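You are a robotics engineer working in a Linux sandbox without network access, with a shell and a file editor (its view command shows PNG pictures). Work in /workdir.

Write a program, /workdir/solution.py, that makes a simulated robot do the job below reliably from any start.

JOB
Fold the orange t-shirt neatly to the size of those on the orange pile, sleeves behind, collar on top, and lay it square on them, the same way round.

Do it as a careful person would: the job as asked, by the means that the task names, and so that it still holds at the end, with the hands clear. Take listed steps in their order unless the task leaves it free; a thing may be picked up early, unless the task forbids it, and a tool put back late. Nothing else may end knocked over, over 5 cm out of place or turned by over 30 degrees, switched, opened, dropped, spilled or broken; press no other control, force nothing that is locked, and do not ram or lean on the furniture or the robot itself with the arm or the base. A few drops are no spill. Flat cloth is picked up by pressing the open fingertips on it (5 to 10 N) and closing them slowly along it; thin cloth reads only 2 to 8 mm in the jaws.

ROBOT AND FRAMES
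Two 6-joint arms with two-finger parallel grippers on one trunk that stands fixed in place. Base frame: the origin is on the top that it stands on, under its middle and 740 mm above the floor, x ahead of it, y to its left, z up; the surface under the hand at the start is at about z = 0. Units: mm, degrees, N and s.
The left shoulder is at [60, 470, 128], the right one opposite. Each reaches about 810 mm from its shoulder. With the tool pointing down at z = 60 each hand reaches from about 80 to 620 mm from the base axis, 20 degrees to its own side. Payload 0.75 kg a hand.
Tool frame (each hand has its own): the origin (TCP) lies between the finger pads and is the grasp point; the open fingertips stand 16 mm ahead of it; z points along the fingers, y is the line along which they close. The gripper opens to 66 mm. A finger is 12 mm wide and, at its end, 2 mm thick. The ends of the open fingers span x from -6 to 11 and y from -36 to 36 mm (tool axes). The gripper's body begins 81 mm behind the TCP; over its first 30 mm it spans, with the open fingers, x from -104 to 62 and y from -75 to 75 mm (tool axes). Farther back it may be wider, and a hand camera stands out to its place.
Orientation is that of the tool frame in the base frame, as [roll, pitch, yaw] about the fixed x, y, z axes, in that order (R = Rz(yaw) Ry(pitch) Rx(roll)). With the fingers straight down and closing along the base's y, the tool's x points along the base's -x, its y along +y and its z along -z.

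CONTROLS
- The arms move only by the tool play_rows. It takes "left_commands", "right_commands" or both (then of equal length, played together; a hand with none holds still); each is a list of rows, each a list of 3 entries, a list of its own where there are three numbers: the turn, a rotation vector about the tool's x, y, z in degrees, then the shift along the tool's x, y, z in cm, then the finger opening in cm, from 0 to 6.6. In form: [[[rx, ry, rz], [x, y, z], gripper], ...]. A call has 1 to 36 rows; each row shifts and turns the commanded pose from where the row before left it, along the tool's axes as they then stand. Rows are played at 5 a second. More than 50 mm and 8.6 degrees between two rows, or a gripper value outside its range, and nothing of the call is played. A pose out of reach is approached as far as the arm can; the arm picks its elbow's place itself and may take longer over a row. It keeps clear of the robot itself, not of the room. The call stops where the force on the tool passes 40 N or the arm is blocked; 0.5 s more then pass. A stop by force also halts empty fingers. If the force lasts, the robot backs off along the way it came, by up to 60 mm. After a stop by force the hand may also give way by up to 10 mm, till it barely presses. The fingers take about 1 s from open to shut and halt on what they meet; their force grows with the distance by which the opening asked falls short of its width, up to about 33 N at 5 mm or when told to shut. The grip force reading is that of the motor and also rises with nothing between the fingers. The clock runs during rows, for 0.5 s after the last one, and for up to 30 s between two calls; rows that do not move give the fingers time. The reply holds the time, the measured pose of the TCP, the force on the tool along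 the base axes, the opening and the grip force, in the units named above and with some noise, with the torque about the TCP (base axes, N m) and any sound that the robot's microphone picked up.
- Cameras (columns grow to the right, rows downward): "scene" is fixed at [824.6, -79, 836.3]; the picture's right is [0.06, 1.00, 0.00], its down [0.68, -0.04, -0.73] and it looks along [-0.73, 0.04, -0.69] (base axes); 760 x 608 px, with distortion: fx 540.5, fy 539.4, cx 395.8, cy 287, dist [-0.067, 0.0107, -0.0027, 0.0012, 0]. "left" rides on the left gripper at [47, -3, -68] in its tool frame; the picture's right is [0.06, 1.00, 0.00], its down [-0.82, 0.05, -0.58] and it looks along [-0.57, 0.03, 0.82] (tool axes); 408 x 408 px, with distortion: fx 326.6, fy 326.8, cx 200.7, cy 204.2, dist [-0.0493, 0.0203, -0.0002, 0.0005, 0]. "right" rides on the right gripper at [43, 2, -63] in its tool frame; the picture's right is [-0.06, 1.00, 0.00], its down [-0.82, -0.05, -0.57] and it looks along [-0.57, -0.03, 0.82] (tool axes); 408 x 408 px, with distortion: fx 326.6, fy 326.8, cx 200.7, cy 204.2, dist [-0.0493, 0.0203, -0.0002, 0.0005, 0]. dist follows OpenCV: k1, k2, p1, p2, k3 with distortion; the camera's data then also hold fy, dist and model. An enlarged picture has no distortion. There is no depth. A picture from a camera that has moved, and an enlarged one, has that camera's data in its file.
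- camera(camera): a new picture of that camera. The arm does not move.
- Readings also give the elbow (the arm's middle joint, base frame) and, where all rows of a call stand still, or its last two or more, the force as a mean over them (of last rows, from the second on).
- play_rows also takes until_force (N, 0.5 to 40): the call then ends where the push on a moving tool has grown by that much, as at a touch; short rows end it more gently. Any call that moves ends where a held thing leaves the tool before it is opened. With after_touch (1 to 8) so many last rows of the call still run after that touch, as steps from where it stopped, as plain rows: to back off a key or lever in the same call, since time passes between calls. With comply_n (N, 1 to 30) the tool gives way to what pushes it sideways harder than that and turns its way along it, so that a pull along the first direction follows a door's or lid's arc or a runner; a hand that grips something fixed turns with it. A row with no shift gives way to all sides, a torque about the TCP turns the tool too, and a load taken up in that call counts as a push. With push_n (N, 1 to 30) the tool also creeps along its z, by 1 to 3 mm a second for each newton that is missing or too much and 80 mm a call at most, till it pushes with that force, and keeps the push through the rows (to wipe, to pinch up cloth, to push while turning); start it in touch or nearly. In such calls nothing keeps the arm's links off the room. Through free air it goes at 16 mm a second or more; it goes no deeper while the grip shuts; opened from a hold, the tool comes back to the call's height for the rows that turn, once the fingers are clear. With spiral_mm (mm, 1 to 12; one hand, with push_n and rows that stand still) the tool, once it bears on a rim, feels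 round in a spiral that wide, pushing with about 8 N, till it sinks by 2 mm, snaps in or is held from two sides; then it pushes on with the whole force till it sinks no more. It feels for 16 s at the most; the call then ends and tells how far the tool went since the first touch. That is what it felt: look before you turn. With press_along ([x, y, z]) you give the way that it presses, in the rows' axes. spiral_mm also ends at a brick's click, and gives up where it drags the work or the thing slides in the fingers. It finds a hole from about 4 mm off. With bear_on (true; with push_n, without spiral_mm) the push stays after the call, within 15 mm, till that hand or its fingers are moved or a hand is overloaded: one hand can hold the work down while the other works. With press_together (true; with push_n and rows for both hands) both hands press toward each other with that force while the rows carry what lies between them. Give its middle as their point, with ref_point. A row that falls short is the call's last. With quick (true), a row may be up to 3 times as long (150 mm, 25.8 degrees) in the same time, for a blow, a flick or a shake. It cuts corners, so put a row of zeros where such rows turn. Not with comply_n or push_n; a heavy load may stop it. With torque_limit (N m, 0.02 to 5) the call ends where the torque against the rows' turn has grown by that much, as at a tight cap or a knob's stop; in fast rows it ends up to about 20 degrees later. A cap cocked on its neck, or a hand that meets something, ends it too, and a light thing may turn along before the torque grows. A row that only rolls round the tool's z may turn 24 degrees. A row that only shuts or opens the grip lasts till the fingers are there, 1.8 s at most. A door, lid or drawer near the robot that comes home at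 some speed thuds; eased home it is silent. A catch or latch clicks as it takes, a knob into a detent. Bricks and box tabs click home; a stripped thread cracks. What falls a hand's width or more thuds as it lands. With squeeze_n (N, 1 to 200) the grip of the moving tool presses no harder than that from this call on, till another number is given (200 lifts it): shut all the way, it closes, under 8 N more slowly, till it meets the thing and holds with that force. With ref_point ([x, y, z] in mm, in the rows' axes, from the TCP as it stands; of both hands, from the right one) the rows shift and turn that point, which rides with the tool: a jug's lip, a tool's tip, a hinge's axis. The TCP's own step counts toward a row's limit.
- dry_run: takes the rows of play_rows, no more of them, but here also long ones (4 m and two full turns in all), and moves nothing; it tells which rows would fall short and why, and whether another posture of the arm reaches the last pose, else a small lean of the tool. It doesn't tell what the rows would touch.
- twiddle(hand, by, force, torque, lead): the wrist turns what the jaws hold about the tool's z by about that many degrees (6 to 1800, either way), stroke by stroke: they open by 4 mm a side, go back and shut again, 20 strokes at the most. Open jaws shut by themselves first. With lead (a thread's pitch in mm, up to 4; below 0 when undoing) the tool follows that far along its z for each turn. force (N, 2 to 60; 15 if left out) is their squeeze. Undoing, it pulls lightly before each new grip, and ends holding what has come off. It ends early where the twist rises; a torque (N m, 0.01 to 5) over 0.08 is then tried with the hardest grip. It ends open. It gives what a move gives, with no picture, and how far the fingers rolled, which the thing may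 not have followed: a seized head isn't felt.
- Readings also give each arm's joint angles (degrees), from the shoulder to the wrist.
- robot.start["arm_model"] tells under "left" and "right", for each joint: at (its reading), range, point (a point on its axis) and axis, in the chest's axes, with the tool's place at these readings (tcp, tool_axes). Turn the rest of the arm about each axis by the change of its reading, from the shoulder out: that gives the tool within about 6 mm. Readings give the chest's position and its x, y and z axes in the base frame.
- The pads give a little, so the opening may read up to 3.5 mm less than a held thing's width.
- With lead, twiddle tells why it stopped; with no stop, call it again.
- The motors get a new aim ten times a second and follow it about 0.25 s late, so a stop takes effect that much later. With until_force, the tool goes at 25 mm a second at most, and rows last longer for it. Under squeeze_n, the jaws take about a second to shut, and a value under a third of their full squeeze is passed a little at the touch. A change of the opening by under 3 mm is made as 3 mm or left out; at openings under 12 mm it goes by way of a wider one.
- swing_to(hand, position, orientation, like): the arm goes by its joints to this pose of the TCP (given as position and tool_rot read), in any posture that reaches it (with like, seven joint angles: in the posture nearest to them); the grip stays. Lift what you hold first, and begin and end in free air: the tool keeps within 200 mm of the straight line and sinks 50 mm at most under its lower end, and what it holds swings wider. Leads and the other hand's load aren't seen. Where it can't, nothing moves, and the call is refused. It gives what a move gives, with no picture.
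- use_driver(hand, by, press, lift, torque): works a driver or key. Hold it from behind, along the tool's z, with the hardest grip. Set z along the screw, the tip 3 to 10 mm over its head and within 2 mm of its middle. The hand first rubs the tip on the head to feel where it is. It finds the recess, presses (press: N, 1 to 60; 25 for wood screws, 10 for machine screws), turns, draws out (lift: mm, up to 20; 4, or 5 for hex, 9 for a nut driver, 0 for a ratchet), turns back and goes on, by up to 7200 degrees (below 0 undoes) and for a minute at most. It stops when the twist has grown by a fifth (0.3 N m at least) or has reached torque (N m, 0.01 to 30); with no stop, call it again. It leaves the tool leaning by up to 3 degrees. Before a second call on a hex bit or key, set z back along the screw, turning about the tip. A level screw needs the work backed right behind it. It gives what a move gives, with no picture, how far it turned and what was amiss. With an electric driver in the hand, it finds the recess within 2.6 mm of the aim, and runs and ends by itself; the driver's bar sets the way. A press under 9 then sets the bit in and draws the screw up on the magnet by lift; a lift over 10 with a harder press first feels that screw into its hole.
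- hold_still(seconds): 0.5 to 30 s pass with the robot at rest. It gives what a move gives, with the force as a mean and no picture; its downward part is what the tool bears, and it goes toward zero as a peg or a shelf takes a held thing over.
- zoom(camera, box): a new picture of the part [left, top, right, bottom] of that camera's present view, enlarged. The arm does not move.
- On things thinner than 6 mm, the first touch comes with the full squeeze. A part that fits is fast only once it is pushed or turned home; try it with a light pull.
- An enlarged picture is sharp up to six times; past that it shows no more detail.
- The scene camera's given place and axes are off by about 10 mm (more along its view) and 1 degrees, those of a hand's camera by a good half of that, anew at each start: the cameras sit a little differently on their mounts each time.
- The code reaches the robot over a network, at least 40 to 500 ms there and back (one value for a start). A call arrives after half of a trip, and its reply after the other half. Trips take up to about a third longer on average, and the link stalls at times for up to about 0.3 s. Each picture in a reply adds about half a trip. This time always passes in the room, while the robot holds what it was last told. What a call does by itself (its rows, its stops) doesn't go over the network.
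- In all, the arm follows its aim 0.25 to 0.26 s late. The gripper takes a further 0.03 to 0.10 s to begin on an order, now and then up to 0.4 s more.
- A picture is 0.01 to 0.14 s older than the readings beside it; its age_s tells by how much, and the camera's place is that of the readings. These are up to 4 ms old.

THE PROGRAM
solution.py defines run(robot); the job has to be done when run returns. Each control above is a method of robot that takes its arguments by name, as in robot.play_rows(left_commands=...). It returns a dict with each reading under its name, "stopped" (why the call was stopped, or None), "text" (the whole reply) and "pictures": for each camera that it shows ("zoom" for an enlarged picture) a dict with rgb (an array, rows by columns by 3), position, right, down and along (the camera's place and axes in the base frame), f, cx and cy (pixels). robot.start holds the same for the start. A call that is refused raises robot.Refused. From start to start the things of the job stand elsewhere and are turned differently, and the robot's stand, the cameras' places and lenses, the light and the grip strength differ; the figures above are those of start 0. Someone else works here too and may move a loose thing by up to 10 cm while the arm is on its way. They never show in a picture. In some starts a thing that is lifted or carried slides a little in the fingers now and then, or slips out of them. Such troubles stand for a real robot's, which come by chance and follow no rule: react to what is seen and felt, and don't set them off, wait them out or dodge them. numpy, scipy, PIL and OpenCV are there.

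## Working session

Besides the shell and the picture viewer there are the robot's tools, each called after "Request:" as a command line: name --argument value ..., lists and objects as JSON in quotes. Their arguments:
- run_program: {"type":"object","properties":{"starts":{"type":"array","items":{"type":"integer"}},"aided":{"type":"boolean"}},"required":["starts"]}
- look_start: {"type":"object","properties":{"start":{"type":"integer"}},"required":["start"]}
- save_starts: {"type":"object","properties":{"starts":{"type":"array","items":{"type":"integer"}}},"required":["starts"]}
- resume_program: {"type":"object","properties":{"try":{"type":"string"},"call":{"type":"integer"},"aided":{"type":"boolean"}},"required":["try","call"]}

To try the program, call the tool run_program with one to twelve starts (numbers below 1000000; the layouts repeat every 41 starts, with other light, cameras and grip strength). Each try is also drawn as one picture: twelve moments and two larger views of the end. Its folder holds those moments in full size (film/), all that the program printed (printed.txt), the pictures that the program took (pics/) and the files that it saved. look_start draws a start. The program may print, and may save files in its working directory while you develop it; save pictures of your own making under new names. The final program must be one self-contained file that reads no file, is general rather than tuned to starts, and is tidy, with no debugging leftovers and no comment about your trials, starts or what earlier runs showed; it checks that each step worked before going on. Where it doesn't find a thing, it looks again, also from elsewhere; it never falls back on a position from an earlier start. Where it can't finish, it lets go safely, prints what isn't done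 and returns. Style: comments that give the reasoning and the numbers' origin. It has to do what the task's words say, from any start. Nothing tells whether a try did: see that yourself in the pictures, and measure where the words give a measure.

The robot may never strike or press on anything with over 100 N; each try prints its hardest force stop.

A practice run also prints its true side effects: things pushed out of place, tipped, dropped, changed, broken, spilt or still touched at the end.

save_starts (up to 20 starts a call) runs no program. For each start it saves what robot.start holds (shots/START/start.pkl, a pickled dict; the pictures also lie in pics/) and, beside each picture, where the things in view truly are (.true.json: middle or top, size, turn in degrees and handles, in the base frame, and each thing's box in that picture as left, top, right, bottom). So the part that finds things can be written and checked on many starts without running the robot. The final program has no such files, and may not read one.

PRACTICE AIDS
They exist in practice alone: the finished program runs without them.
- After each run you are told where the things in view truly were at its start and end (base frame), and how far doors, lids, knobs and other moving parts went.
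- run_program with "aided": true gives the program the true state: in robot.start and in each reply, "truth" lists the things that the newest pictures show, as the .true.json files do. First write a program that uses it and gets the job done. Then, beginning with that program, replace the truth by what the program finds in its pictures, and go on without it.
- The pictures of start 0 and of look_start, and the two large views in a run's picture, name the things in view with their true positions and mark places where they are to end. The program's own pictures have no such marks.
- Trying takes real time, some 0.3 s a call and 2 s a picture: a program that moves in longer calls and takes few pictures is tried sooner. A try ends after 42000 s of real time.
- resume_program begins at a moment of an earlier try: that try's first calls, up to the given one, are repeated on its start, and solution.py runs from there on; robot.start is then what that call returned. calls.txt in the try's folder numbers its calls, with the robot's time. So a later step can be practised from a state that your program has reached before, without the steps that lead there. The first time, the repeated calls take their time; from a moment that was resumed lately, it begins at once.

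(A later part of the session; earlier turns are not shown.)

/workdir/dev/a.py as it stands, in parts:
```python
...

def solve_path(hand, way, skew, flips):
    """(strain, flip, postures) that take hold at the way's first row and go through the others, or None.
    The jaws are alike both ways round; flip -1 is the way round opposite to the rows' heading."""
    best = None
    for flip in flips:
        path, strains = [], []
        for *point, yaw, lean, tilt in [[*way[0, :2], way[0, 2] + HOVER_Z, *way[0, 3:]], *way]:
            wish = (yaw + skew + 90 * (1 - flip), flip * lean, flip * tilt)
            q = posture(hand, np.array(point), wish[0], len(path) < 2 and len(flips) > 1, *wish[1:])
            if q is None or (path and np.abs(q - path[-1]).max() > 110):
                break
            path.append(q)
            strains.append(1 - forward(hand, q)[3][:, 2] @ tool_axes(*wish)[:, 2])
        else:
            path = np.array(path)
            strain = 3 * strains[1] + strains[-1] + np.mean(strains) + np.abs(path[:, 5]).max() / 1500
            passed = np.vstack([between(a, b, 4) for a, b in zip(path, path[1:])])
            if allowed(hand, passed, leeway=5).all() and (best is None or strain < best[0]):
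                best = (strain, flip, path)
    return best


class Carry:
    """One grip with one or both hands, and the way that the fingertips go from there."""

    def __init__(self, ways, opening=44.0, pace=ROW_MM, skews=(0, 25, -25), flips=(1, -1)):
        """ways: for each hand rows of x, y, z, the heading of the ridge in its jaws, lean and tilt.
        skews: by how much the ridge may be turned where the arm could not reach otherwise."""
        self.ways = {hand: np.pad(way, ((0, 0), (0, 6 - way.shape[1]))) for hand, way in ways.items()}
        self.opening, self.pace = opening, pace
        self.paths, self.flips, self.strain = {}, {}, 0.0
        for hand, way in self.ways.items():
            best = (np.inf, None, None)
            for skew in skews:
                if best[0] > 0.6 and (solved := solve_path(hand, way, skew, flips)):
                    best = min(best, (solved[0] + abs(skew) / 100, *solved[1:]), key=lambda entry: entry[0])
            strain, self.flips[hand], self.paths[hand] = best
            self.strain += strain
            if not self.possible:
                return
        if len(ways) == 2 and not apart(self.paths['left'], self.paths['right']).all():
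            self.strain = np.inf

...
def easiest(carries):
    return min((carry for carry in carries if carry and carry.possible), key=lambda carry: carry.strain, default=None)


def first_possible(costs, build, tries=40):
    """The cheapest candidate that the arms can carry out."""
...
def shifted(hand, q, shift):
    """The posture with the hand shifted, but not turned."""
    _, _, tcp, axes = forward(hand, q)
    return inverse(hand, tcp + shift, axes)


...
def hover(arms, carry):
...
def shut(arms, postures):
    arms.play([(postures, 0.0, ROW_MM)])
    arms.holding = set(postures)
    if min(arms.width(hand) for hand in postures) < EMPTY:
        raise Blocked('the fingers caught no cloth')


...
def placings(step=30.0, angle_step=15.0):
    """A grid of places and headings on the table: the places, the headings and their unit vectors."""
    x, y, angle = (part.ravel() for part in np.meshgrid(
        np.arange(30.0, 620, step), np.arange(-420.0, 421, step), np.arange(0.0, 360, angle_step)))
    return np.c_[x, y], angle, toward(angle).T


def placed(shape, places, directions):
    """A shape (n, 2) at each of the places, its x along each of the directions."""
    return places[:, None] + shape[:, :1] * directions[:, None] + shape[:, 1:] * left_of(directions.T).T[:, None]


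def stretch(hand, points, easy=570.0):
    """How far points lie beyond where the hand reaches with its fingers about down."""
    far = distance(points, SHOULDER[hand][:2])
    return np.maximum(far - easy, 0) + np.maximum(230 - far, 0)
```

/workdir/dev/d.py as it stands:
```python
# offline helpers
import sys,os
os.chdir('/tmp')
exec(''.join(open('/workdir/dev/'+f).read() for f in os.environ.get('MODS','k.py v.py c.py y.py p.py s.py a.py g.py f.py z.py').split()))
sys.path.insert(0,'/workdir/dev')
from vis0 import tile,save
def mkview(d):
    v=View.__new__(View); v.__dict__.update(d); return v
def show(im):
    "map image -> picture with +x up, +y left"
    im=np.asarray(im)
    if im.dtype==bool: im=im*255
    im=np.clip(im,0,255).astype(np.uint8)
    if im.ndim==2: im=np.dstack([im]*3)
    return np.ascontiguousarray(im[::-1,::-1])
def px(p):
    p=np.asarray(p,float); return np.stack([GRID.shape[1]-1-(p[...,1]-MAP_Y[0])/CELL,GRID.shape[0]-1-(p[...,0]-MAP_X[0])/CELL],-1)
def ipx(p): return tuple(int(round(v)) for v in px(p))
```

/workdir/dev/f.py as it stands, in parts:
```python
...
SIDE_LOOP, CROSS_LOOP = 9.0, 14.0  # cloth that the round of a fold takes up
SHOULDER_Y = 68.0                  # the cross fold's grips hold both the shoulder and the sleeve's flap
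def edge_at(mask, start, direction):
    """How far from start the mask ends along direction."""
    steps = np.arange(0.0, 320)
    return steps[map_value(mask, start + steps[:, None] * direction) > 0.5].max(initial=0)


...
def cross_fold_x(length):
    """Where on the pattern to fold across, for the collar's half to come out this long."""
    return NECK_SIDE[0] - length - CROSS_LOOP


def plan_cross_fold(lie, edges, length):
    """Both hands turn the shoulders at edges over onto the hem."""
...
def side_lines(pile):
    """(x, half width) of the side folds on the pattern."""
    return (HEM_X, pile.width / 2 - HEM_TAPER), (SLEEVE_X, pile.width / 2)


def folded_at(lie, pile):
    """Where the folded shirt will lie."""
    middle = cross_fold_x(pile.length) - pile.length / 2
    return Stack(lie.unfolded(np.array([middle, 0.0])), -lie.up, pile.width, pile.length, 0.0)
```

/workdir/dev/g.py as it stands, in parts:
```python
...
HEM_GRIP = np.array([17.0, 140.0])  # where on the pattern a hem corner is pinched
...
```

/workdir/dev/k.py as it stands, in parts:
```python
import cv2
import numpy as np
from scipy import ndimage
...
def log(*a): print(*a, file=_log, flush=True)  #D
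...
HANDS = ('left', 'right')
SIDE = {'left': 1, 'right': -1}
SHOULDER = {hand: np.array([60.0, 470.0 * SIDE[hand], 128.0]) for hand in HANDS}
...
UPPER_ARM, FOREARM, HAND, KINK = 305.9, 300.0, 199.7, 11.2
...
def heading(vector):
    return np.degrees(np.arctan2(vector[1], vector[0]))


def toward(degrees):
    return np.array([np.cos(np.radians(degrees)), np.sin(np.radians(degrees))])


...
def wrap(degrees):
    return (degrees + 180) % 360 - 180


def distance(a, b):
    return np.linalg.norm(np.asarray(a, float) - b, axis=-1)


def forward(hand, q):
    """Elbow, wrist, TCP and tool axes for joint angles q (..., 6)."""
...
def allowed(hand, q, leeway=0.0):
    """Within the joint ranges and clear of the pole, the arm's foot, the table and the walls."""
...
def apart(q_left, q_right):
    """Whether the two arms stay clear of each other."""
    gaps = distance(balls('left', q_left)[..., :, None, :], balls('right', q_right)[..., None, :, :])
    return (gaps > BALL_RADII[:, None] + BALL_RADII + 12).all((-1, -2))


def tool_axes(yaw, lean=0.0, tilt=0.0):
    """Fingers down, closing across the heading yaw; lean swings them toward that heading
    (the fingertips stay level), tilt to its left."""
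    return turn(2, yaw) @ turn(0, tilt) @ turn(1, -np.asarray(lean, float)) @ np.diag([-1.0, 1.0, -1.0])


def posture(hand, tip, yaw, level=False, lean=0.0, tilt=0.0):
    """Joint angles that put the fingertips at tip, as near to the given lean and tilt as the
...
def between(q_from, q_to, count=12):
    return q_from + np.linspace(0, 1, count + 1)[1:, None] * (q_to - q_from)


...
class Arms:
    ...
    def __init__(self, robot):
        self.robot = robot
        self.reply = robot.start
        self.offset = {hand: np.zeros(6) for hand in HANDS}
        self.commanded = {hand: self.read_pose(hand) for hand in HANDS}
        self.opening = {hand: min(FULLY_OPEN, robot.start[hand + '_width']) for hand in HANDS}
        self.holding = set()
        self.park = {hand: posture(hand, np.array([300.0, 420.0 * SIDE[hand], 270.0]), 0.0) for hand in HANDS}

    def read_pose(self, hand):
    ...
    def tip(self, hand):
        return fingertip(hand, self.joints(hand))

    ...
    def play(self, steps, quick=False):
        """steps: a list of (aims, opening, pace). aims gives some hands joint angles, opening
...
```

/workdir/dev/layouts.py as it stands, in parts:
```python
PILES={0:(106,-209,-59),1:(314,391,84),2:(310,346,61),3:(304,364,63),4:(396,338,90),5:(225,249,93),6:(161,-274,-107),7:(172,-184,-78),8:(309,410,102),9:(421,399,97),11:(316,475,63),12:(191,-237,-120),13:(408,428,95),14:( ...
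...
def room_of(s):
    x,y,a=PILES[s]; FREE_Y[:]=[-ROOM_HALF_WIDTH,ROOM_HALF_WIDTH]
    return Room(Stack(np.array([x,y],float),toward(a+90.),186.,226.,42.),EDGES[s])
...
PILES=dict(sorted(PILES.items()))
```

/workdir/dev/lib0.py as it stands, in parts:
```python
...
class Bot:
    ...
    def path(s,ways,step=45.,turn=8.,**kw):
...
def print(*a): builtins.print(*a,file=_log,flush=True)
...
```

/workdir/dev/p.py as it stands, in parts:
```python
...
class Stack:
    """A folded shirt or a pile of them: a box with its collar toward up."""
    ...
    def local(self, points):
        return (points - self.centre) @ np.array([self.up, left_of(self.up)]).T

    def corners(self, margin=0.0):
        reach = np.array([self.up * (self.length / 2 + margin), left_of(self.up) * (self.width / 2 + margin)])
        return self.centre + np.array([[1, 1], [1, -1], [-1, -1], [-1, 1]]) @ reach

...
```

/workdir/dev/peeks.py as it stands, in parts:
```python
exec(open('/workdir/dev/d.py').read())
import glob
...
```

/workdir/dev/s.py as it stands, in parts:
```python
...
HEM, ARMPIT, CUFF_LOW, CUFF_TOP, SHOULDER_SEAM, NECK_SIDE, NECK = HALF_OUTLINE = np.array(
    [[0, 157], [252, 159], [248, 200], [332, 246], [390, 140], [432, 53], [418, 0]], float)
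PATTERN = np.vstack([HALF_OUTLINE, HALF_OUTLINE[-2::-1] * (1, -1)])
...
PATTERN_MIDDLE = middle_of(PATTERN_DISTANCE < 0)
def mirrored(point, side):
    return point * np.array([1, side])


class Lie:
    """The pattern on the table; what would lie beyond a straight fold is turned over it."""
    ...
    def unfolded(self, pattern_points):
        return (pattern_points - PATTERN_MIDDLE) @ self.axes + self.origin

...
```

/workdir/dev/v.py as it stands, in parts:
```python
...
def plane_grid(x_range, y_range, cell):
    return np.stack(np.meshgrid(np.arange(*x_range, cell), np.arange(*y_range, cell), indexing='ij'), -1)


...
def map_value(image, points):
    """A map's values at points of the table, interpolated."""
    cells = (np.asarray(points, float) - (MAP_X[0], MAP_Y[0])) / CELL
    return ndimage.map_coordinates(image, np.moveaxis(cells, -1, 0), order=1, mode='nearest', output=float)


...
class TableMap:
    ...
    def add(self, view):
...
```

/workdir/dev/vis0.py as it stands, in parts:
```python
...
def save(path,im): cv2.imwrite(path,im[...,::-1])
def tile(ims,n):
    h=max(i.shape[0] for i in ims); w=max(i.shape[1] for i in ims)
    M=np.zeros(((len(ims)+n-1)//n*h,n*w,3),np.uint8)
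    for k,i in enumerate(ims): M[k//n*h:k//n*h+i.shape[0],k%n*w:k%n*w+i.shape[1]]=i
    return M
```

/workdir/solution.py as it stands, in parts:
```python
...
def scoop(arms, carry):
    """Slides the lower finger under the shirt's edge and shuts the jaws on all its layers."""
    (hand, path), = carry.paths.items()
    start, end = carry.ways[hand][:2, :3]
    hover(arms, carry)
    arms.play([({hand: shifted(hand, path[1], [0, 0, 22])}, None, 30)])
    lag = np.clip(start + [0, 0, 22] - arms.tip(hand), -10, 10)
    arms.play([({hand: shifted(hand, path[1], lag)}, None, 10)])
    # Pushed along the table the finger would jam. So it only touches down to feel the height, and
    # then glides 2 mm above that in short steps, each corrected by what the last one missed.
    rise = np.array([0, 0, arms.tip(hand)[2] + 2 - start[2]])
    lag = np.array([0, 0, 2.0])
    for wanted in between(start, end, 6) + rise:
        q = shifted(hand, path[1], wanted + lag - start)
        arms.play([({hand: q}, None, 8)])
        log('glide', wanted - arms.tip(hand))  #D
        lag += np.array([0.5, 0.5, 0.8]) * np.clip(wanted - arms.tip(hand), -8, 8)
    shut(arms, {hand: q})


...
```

View /tmp/a.png

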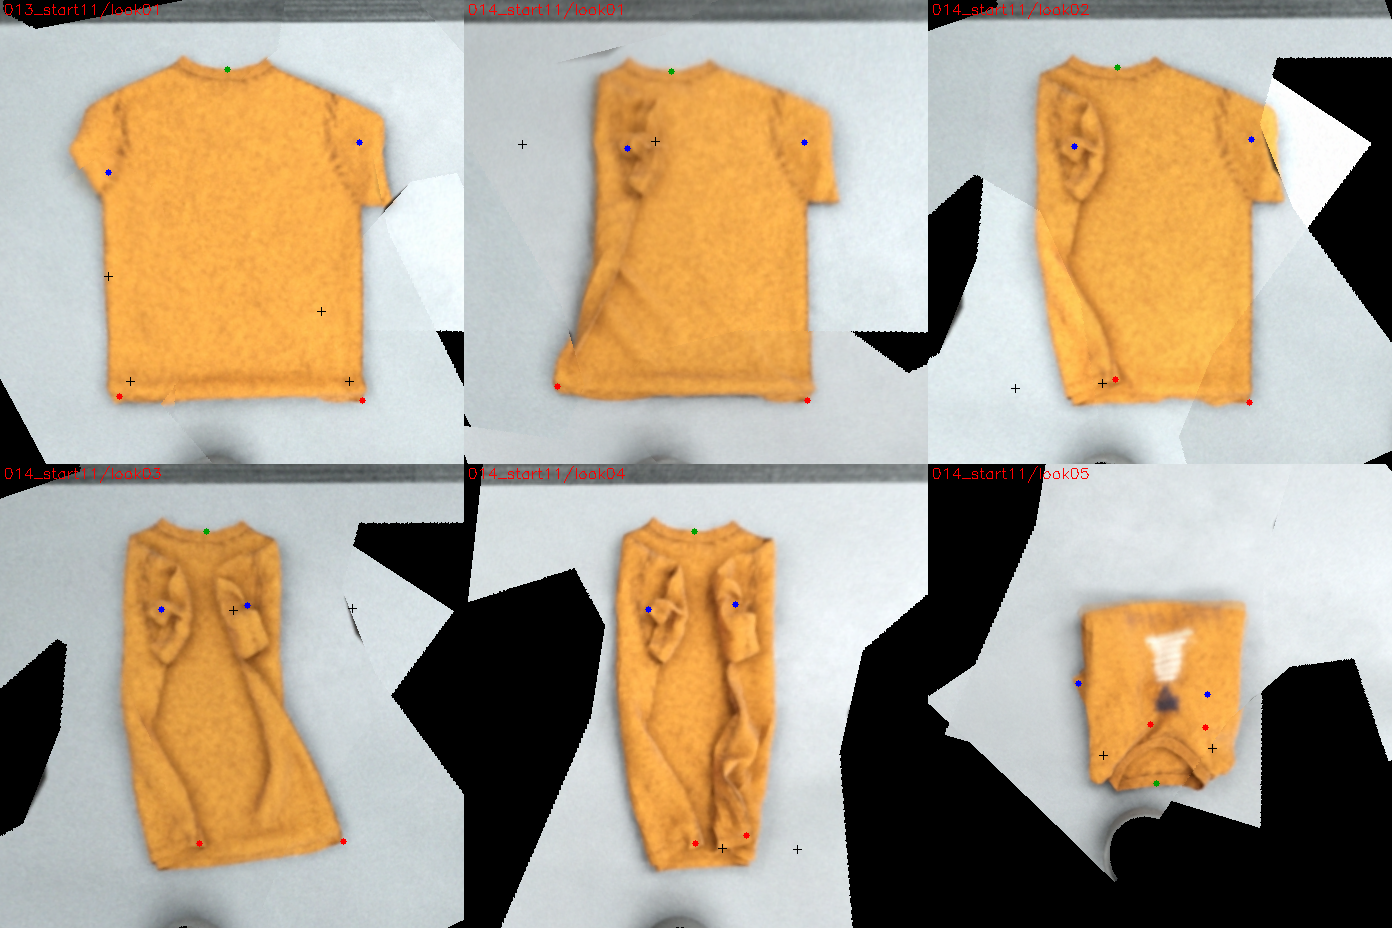

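```bash
cd /workdir/dev; cp z.py old/z2.py; cp m.py old/m2.py; cat > z.py <<'E'


# ---------------------------------------------------------------------------
# Onto the pile
# ---------------------------------------------------------------------------
# Often only one arm reaches the pile, and hung from one hand a folded shirt falls apart. So a
# finger slides under its edge, the jaws hold all layers, and the hand tows it low onto the pile.

SCOOP_TILT, SCOOP_OPENING = -55.0, 60.0  # any flatter, and the finger rail would meet the table
SCOOP_RUN, SCOOP_DEPTH = 24.0, 32.0      # the lower finger glides from this far outside to this far under
SCOOP_BITE = 26.0                        # the edge ends up this far behind the fingertips
# From the lower fingertip to the middle between both, forward and up.
SCOOP_AHEAD, SCOOP_RISE = (SCOOP_OPENING / 2 + 1) * toward(-SCOOP_TILT)
TOW_TILT = -48.0
# Towed, the shirt follows like a trailer: it points from its centre of weight to the grip and
# turns about a pivot this far behind the grip. The fold's end is the heavier one.
TOW_BAR, HEAVY_SHIFT = 165.0, 20.0
LEADS = np.arange(90.0, 271, 22.5)  # angles from the collar to the grip; at the collar's end the layers are loose
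SECOND_TOW = 25.0                   # what a tow costs by itself, in the measure of the other costs


def weight_centre(stack):
    return stack.centre - HEAVY_SHIFT * stack.up


def rim_along(stack, lead):
    """How far the stack's outline is from its centre of weight at this angle from its collar."""
    along, across = toward(lead)
    return min((stack.length / 2 + np.sign(along) * HEAVY_SHIFT) / max(abs(along), 1e-6),
               stack.width / 2 / max(abs(across), 1e-6))


class Hitch:
    """A grip on a folded shirt, given in the shirt's own axes, and the angle at which the shirt trails it."""

    def __init__(self, grip, lead):
        self.grip, self.lead = grip, lead

    @classmethod
    def at(cls, stack, lead):
        return cls((rim_along(stack, lead) - SCOOP_BITE) * toward(lead) - [HEAVY_SHIFT, 0], lead)

    def state(self, stack):
        """The pivot's x and y and the heading of the tow."""
        angle = heading(stack.up) + self.lead
        return np.r_[stack.point(self.grip) - TOW_BAR * toward(angle), angle]

    def points(self, states, local):
        """Where points of the shirt lie at these states."""
        flat = states.reshape(-1, 3)
        found = placed(local - self.grip, grips_at(flat), toward(flat[:, 2] - self.lead).T)
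        return found.reshape(states.shape[:-1] + local.shape)


def grips_at(states):
    return states[..., :2] + TOW_BAR * np.moveaxis(toward(states[..., 2]), 0, -1)


def tow_courses(start, end):
    """Ways from one state to another, each as six states: pull, turn on the spot, pull, turn, pull.
    The first way only pulls once while it turns, and so may miss the end."""
    angle = start[2]
    swing = wrap(end[2] - angle)
    ahead = toward(angle + swing / 2)
    pull = max((end - start)[:2] @ ahead, 0)
    courses = [np.linspace(start, start + [*pull * ahead, swing], 6)]
    for first in (0, 120):
        for last in (0, 50, 130, 240, 330):
            a, b = start[:2] + first * toward(angle), end[:2] - last * toward(end[2])
            swing = wrap(heading(b - a) - angle)
            for middle in (angle + swing, angle + swing - 360 * np.sign(swing))[:1 + int(abs(swing) > 110)]:
                final = middle + wrap(end[2] - middle)
                courses.append([start, [*a, angle], [*a, middle], [*b, middle], [*b, final], [*end[:2], final]])
    return np.array(courses)


def tow_options(room, stack, goal, hitches):
    """Courses that tow the shirt from stack to goal: (hitch, course) and, for each hand, their costs."""
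    rim = plane_grid((-1, 1.1), (-1, 1.1), 0.5).reshape(-1, 2)
    rim = rim[np.abs(rim).max(1) == 1] * (stack.length / 2, stack.width / 2)
    options, costs = [], {hand: [] for hand in HANDS}
    for hitch in hitches:
        end = hitch.state(goal)
        courses = tow_courses(hitch.state(stack), end)
        states = np.concatenate([courses[:, :1]] + [np.linspace(courses[:, i], courses[:, i + 1], 5, axis=1)[:, 1:]
                                                    for i in range(5)], 1)
        turns, pulls = np.abs(np.diff(states[..., 2])), distance(states[:, 1:, :2], states[:, :-1, :2])
        points = hitch.points(states, rim)
        # An edge leads more evenly than a corner.
        cost = (0.04 * turns.sum(1) + 0.005 * pulls.sum(1) + 1.2 * distance(courses[:, -1, :2], end[:2])
                + 0.1 * abs(wrap(4 * hitch.lead) / 4))
        # The pile itself may stand close to the robot or the table's edge; the way need be no freer than that.
        for clearance in (room.to_robot, room.to_edge + 30):
            nearest = map_value(clearance, points).min(2)
            cost += np.maximum(np.minimum(nearest[:, [0, -1]].min(1), 12) - nearest.min(1), 0)
        # Swung against the pile's side, the shirt would buckle; and it should climb in one straight pull.
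        gaps = map_value(room.to_pile, points)
        astride = (gaps.min(2) < 8) & (gaps.max(2) > 40)
        cost += 0.4 * (turns * (astride[:, 1:] | astride[:, :-1])).sum(1)
        grips = grips_at(states)
        wrists = grips + (grips - states[..., :2]) * HAND * np.sin(np.radians(-TOW_TILT)) / TOW_BAR
        for hand in HANDS:
            spans = distance(wrists, SHOULDER[hand][:2])
            costs[hand].append(cost + 0.3 * stretch(hand, grips, 650).max(1) + 1000 * (spans[:, 0] > 600)
                               + 0.1 * np.maximum(np.maximum(spans - 590, 130 - spans), 0).max(1)
                               + 0.3 * np.maximum(90 - distance(wrists, 0), 0).max(1))
        options += [(hitch, course) for course in courses]
    return options, {hand: np.concatenate(parts) for hand, parts in costs.items()}


def tow_states(course):
    """States along a course, about 40 mm of the grip's way apart."""
    states = [course[0]]
    for a, b in zip(course, course[1:]):
        length = distance(a[:2], b[:2]) + TOW_BAR * np.radians(abs(a[2] - b[2]))
        states += list(between(a, b, int(np.ceil(length / 42)))) if length > 1 else []
    return np.array(states)


def tow_rows(room, states):
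    """The hand's way for these states: low, and just high enough near the pile."""
    grips, top = grips_at(states), room.pile.top
    gaps = map_value(room.to_pile, grips)
    to_end = np.cumsum(np.r_[0, distance(grips[1:], grips[:-1])[::-1]])[::-1]
    # The finger rail runs 110 mm ahead of the grip and must clear the pile. At the pile's edge
    # the grip is higher yet, so that the shirt's drooping corners pass over it.
    rail_gaps = map_value(room.to_pile, grips + 110 * toward(states[:, 2]).T)
    z = np.maximum(np.interp(gaps, [30, 110, 160], [top + 62, top + 30, 36]),
                   np.interp(rail_gaps, [80, 140], [top + 22, 36]))
    z = np.minimum(z, top + 30 + 0.45 * to_end)
    return np.array([[*grip, height, angle - 90, 0, TOW_TILT] for grip, height, angle in zip(grips, z, states[:, 2])])


def plan_tow(room, stack, goal, mask=None, most=50.0):
    """The scoop and tow that bring the folded shirt from stack to goal, or None. mask shows its true edge."""
    options, costs = tow_options(room, stack, goal, [Hitch.at(stack, lead) for lead in LEADS])
    carries = []
    for hand in HANDS:
        unreachable = set()

        def build(n):
            hitch, course = options[n]
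            if hitch in unreachable:
                return None
            out, centre = toward(course[0, 2]), weight_centre(stack)
            edge = centre + out * (rim_along(stack, hitch.lead) if mask is None else edge_at(mask, centre, out))
            floor = room.pile.top if map_value(room.to_pile, [edge - SCOOP_DEPTH * out])[0] < 0 else 0.0
            glide = np.array([[*(edge + (step - SCOOP_AHEAD) * out), floor + SCOOP_RISE, course[0, 2] - 90, 0, SCOOP_TILT]
                              for step in (SCOOP_RUN, -SCOOP_DEPTH)])
            # The finger rail is nearly as low as the lower finger and needs room behind it.
            behind = map_value(room.to_robot if floor else room.to_things, edge + np.outer([SCOOP_RUN, 70, 125], out))
            flips = [flip for flip in (1, -1) if can_glide(hand, glide, flip)]
            if behind.min() < 20 or not flips:
                unreachable.add(hitch)
                return None
            states = tow_states(course)
            carry = Carry({hand: np.vstack([glide, tow_rows(room, states)[1:]])}, SCOOP_OPENING, 22.0, (0,), flips)
            carry.hitch, carry.states, carry.floor = hitch, states, floor
            return carry
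        carries.append(first_possible(np.where(costs[hand] < most, costs[hand], np.inf), build, 24))
    return easiest(carries)


def can_glide(hand, glide, flip):
    """Whether the hand can keep the scoop's tilt from the first of these rows to the second."""
    wish = (glide[0, 3] + 90 * (1 - flip), 0.0, flip * SCOOP_TILT)
    q = posture(hand, glide[0, :3], wish[0], True, *wish[1:])
    return (q is not None and forward(hand, q)[3][:, 2] @ tool_axes(*wish)[:, 2] > 0.9
            and allowed(hand, shifted(hand, q, glide[1, :3] - glide[0, :3])))


def plan_tow_on(room, carry, stack, goal, hitch):
    """The rest of a tow, planned anew for the hand that holds the shirt at stack."""
    (hand, flip), = carry.flips.items()
    options, costs = tow_options(room, stack, goal, [hitch])

    def build(n):
        states = tow_states(options[n][1])
        rest = Carry({hand: tow_rows(room, states)}, pace=carry.pace, skews=(0,), flips=(flip,), held=True)
        rest.hitch, rest.states = hitch, states
        return rest
    return first_possible(costs[hand] % 1000, build, 4)


def stopovers(room, size):
    """Places on the table from which one tow reaches the pile, as (cost, Stack), best first."""
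    places, _, ups = placings(60.0, 30.0)
    stacks = [Stack(place, up, size.width, size.length, 0.0) for place, up in zip(places, ups)]
    stacks = [stack for stack in stacks if map_value(room.clearance, stack.corners(margin=25)).min() > 0
              and map_value(room.clearance, [stack.centre])[0] > 125 and distance(stack.centre, room.pile.centre) < 450
              and abs(wrap(heading(stack.up) - heading(room.pile.up))) < 80]
    tows = [(plan_tow(room, stack, room.pile, most=25.0), stack) for stack in stacks]
    return sorted(((30 * tow.strain, stack) for tow, stack in tows if tow), key=lambda entry: entry[0])[:16]


def plan_transfer(room, stack, stops, mask=None):
    """The next tow toward the pile: right onto it, or to the best of the stops. Its strain is that of all tows."""
    carries = [plan_tow(room, stack, room.pile, mask)]
    if carries[0]:
        carries[0].goal = room.pile
    for cost, stop in stops:
        best = easiest(carries)
        if best and 30 * best.strain < cost + SECOND_TOW + 15:
            break
        if carry := plan_tow(room, stack, stop, mask):
            carry.goal = stop
            carry.strain += (cost + SECOND_TOW) / 30
            carries.append(carry)
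    return easiest(carries)


def scoop(arms, carry):
    """Slides the lower finger under the shirt's edge and shuts the jaws on all its layers."""
    (hand, path), = carry.paths.items()
    start, end = carry.ways[hand][:2, :3]
    hover(arms, carry)
    arms.play([({hand: shifted(hand, path[1], [0, 0, 22])}, None, 30)])
    lag = np.clip(start + [0, 0, 22] - arms.tip(hand), -10, 10)
    if not carry.floor:
        arms.play([({hand: shifted(hand, path[1], lag - [0, 0, 2])}, None, 10)])
        arms.table_felt[hand] = arms.tip(hand)[2] - start[2]
    # Pushed along the table the finger would jam. So it only touches down to feel the height, and
    # then glides 2 mm above that in short steps, each corrected by what the last one missed.
    rise = np.array([0, 0, arms.table_felt[hand] + 2])
    lag = np.array([0, 0, 2.0])
    for wanted in np.linspace(start, end, 6) + rise:
        q = shifted(hand, path[1], wanted + lag - start)
        arms.play([({hand: q}, None, 8)])
        log('glide', wanted - arms.tip(hand))  #D
        lag += np.array([0.5, 0.5, 0.8]) * np.clip(wanted - arms.tip(hand), -8, 8)
    shut(arms, {hand: q})


# ---------------------------------------------------------------------------
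# Where to lay the shirt flat
# ---------------------------------------------------------------------------

def folding_strain(room, lie, stops):
    """How hard it is to fold a shirt that lies flat like this and to bring it to the pile; inf if it cannot be done."""
    pile = room.pile
    shoulders = [lie.unfolded(np.array([425.0, side * SHOULDER_Y])) for side in (1, -1)]
    plans = [lambda: plan_cross_fold(lie, shoulders, pile.length)]
    for side in (1, -1):
        for (x, line), cloth in zip(side_lines(pile), (HEM[1], 205.0)):
            plans.append(partial(plan_side_fold, lie, lie.unfolded(np.array([x, side * cloth])), x, side, cloth, line))
    plans.append(lambda: plan_transfer(room, folded_at(lie, pile), stops))
    strain = 0.0
    for plan in plans:
        carry = plan()
        if carry is None:
            return np.inf
        strain += carry.strain
    return strain


def flat_places(room, stops):
    """Places where the flat shirt can be folded and towed from, as (cost, Lie), best first."""
    places, angles, ups = placings(20.0, 10.0)

    def at(points):
        return placed(np.array(points, float) - PATTERN_MIDDLE, places, ups)

    body = plane_grid((0, 401), (-156, 157), 26).reshape(-1, 2)
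    sleeves = [mirrored(point, side) for point in (CUFF_LOW, CUFF_TOP) for side in (1, -1)]
    collar_end = 2 * cross_fold_x(room.pile.length) + CROSS_LOOP - NECK_SIDE[0]
    # A sleeve or the collar's tips may hang over the table's edge; the collar must not sweep the robot when it is laid.
    costs = (np.maximum(15 - map_value(room.clearance, at(body)).min(1), 0)
             + 0.2 * np.maximum(15 - map_value(room.clearance, at([NECK_SIDE, NECK_SIDE * (1, -1)])).min(1), 0)
             + 0.3 * np.maximum(-map_value(room.clearance, at(sleeves)).min(1), 0)
             + np.maximum(15 - map_value(room.to_things, at([[collar_end, y] for y in range(-90, 91, 30)])).min(1), 0)
             + 0.3 * np.maximum(40 - map_value(room.to_robot, at([[470, y] for y in range(-200, 201, 25)])).min(1), 0))
    for hand in HANDS:
        side = SIDE[hand] * np.where(ups[:, :1] > 0, 1, -1)
        for x, y, easy in ((405, SHOULDER_Y, 580), (collar_end + 40, SHOULDER_Y, 580), (*HEM_GRIP, 570), (480, HEM_GRIP[1], 660)):
            point = np.where(side > 0, *np.swapaxes(at([[x, y], [x, -y]]), 0, 1))
            costs += 0.1 * stretch(hand, point, easy)
    found = []
    # Hem near and hem far are both wanted: which of them puts the front down depends on how the shirt is picked up.
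    for half in (ups[:, 0] > 0, ups[:, 0] <= 0):
        ranked = np.nonzero(half)[0][np.argsort(costs[half])]
        # Of candidates that are much alike, only the best is planned through.
        _, firsts = np.unique(np.c_[places[ranked] // 40, angles[ranked] // 10], axis=0, return_index=True)
        good = []
        for n in ranked[np.sort(firsts)[:40]]:
            if len(good) >= 10:
                break
            lie = Lie(*places[n], angles[n])
            if np.isfinite(strain := folding_strain(room, lie, stops)):
                good.append((costs[n] + 12 * strain, lie))
        found += good
    return sorted(found, key=lambda entry: entry[0])
E
python - <<'E'
s=open('k.py').read()
s=s.replace("import cv2\n","from functools import partial\n\nimport cv2\n",1)
s=s.replace("        self.holding = set()\n","        self.holding = set()\n        self.table_felt = {hand: 4.0 for hand in HANDS}  # the height at which the fingers met the table\n")
open('k.py','w').write(s)
s=open('a.py').read()
s=s.replace("def solve_path(hand, way, skew, flips):","def solve_path(hand, way, skew, flips, held):")
s=s.replace("len(path) < 2 and len(flips) > 1,","len(path) < 2 and not held,")
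s=s.replace("flips=(1, -1)):","flips=(1, -1), held=False):")
s=s.replace('''        skews: by how much the ridge may be turned where the arm could not reach otherwise."""''','''        skews: by how much the ridge may be turned where the arm could not reach otherwise.
        held: the hand has the cloth already, so its fingertips need not meet the table level."""''')
s=s.replace("solve_path(hand, way, skew, flips))","solve_path(hand, way, skew, flips, held))")
open('a.py','w').write(s)
E
cat > t8.py <<'E'
exec(open('/workdir/dev/d.py').read()); exec(open('/workdir/dev/layouts.py').read())
from multiprocessing import Pool
def one(s):
    room=room_of(s); t=time.time(); stops=stopovers(room,room.pile); t0=time.time()-t; t=time.time(); L=flat_places(room,stops); t1=time.time()-t
    im=show(np.clip(room.clearance,0,1)*120+100)
    cv2.polylines(im,[px(room.pile.corners()).astype(np.int32)],True,(255,120,0),2); cv2.line(im,ipx(room.pile.centre),ipx(room.pile.centre+100*room.pile.up),(255,120,0),2)
    txt=f'{s}:'
    for near,col in ((True,(0,0,255)),(False,(160,0,160))):
        e=[e for e in L if (e[1].up[0]>0)==near]
        if not e: txt+=' -'; continue
        c,lie=e[0]; st=folded_at(lie,room.pile); tow=plan_transfer(room,st,stops)
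        (h,w),=tow.ways.items(); txt+=f' {c:.0f} {h[0]}{tow.hitch.lead:.0f}'+('+' if tow.goal is not room.pile else '')
        cv2.polylines(im,[px(lie.unfolded(PATTERN)).astype(np.int32)],True,col,2 if e[0] is L[0] else 1)
        if e[0] is not L[0]: continue
        cv2.polylines(im,[px(st.corners()).astype(np.int32)],True,(0,160,0),2)
        cv2.polylines(im,[px(w[:,:2]).astype(np.int32)],False,(255,0,0),2)
        if tow.goal is not room.pile:
            cv2.polylines(im,[px(tow.goal.corners()).astype(np.int32)],True,(0,160,160),2)
            (h,w),=plan_tow(room,tow.goal,room.pile).ways.items(); cv2.polylines(im,[px(w[:,:2]).astype(np.int32)],False,(255,0,255),2)
    print(txt,len(stops),len(L),'%.1f %.1f'%(t0,t1),flush=True)
    im=cv2.resize(im[20:450,40:680],None,fx=.42,fy=.42,interpolation=cv2.INTER_AREA); cv2.putText(im,txt,(3,12),0,.45,(0,0,0),1); return im
save('/tmp/a.png',tile(Pool(2).map(one,[int(a) for a in sys.argv[1:]] or list(PILES),1),6))
E
export OMP_NUM_THREADS=1 OPENBLAS_NUM_THREADS=1; time python t8.py 0 1 5 6 8 12 14 22 24 26 27 30 38 20 17 9 35 23
```

```text
0: 48 r112+ 50 r180 16 20 6.9 25.9
5: 32 l270 70 r270+ 16 20 2.2 51.4
1: 25 l270 70 r270+ 16 20 2.5 80.9
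6: 48 r135+ 59 r248 4 20 1.8 17.9
12: 50 r112+ 51 r248 16 20 3.9 18.5
14: 45 l270 98 r248+ 14 11 1.2 20.1
22: 111 r112+ - 4 2 0.5 10.4
8: 48 l248 81 r270+ 16 20 2.2 73.9
24: - - 0 0 0.1 13.4
26: 78 l225+ 88 l180 16 19 3.0 14.7
27: 45 l225+ 53 r202 16 20 3.2 26.1
30: 79 l225 109 r248+ 11 3 0.8 22.5
38: 57 r135+ 57 r248 2 20 1.4 18.8
20: 29 l270 83 l135+ 16 12 2.9 101.3
17: 24 l225 61 r248+ 16 20 4.9 98.2
35: 46 l202+ 54 r202 16 20 4.5 20.4
9: 27 l248 73 r270+ 16 20 3.4 68.0
23: 38 l270 83 r270+ 10 15 1.2 40.4
real	6m57.073s
user	13m24.943s
sys	0m5.453s
```

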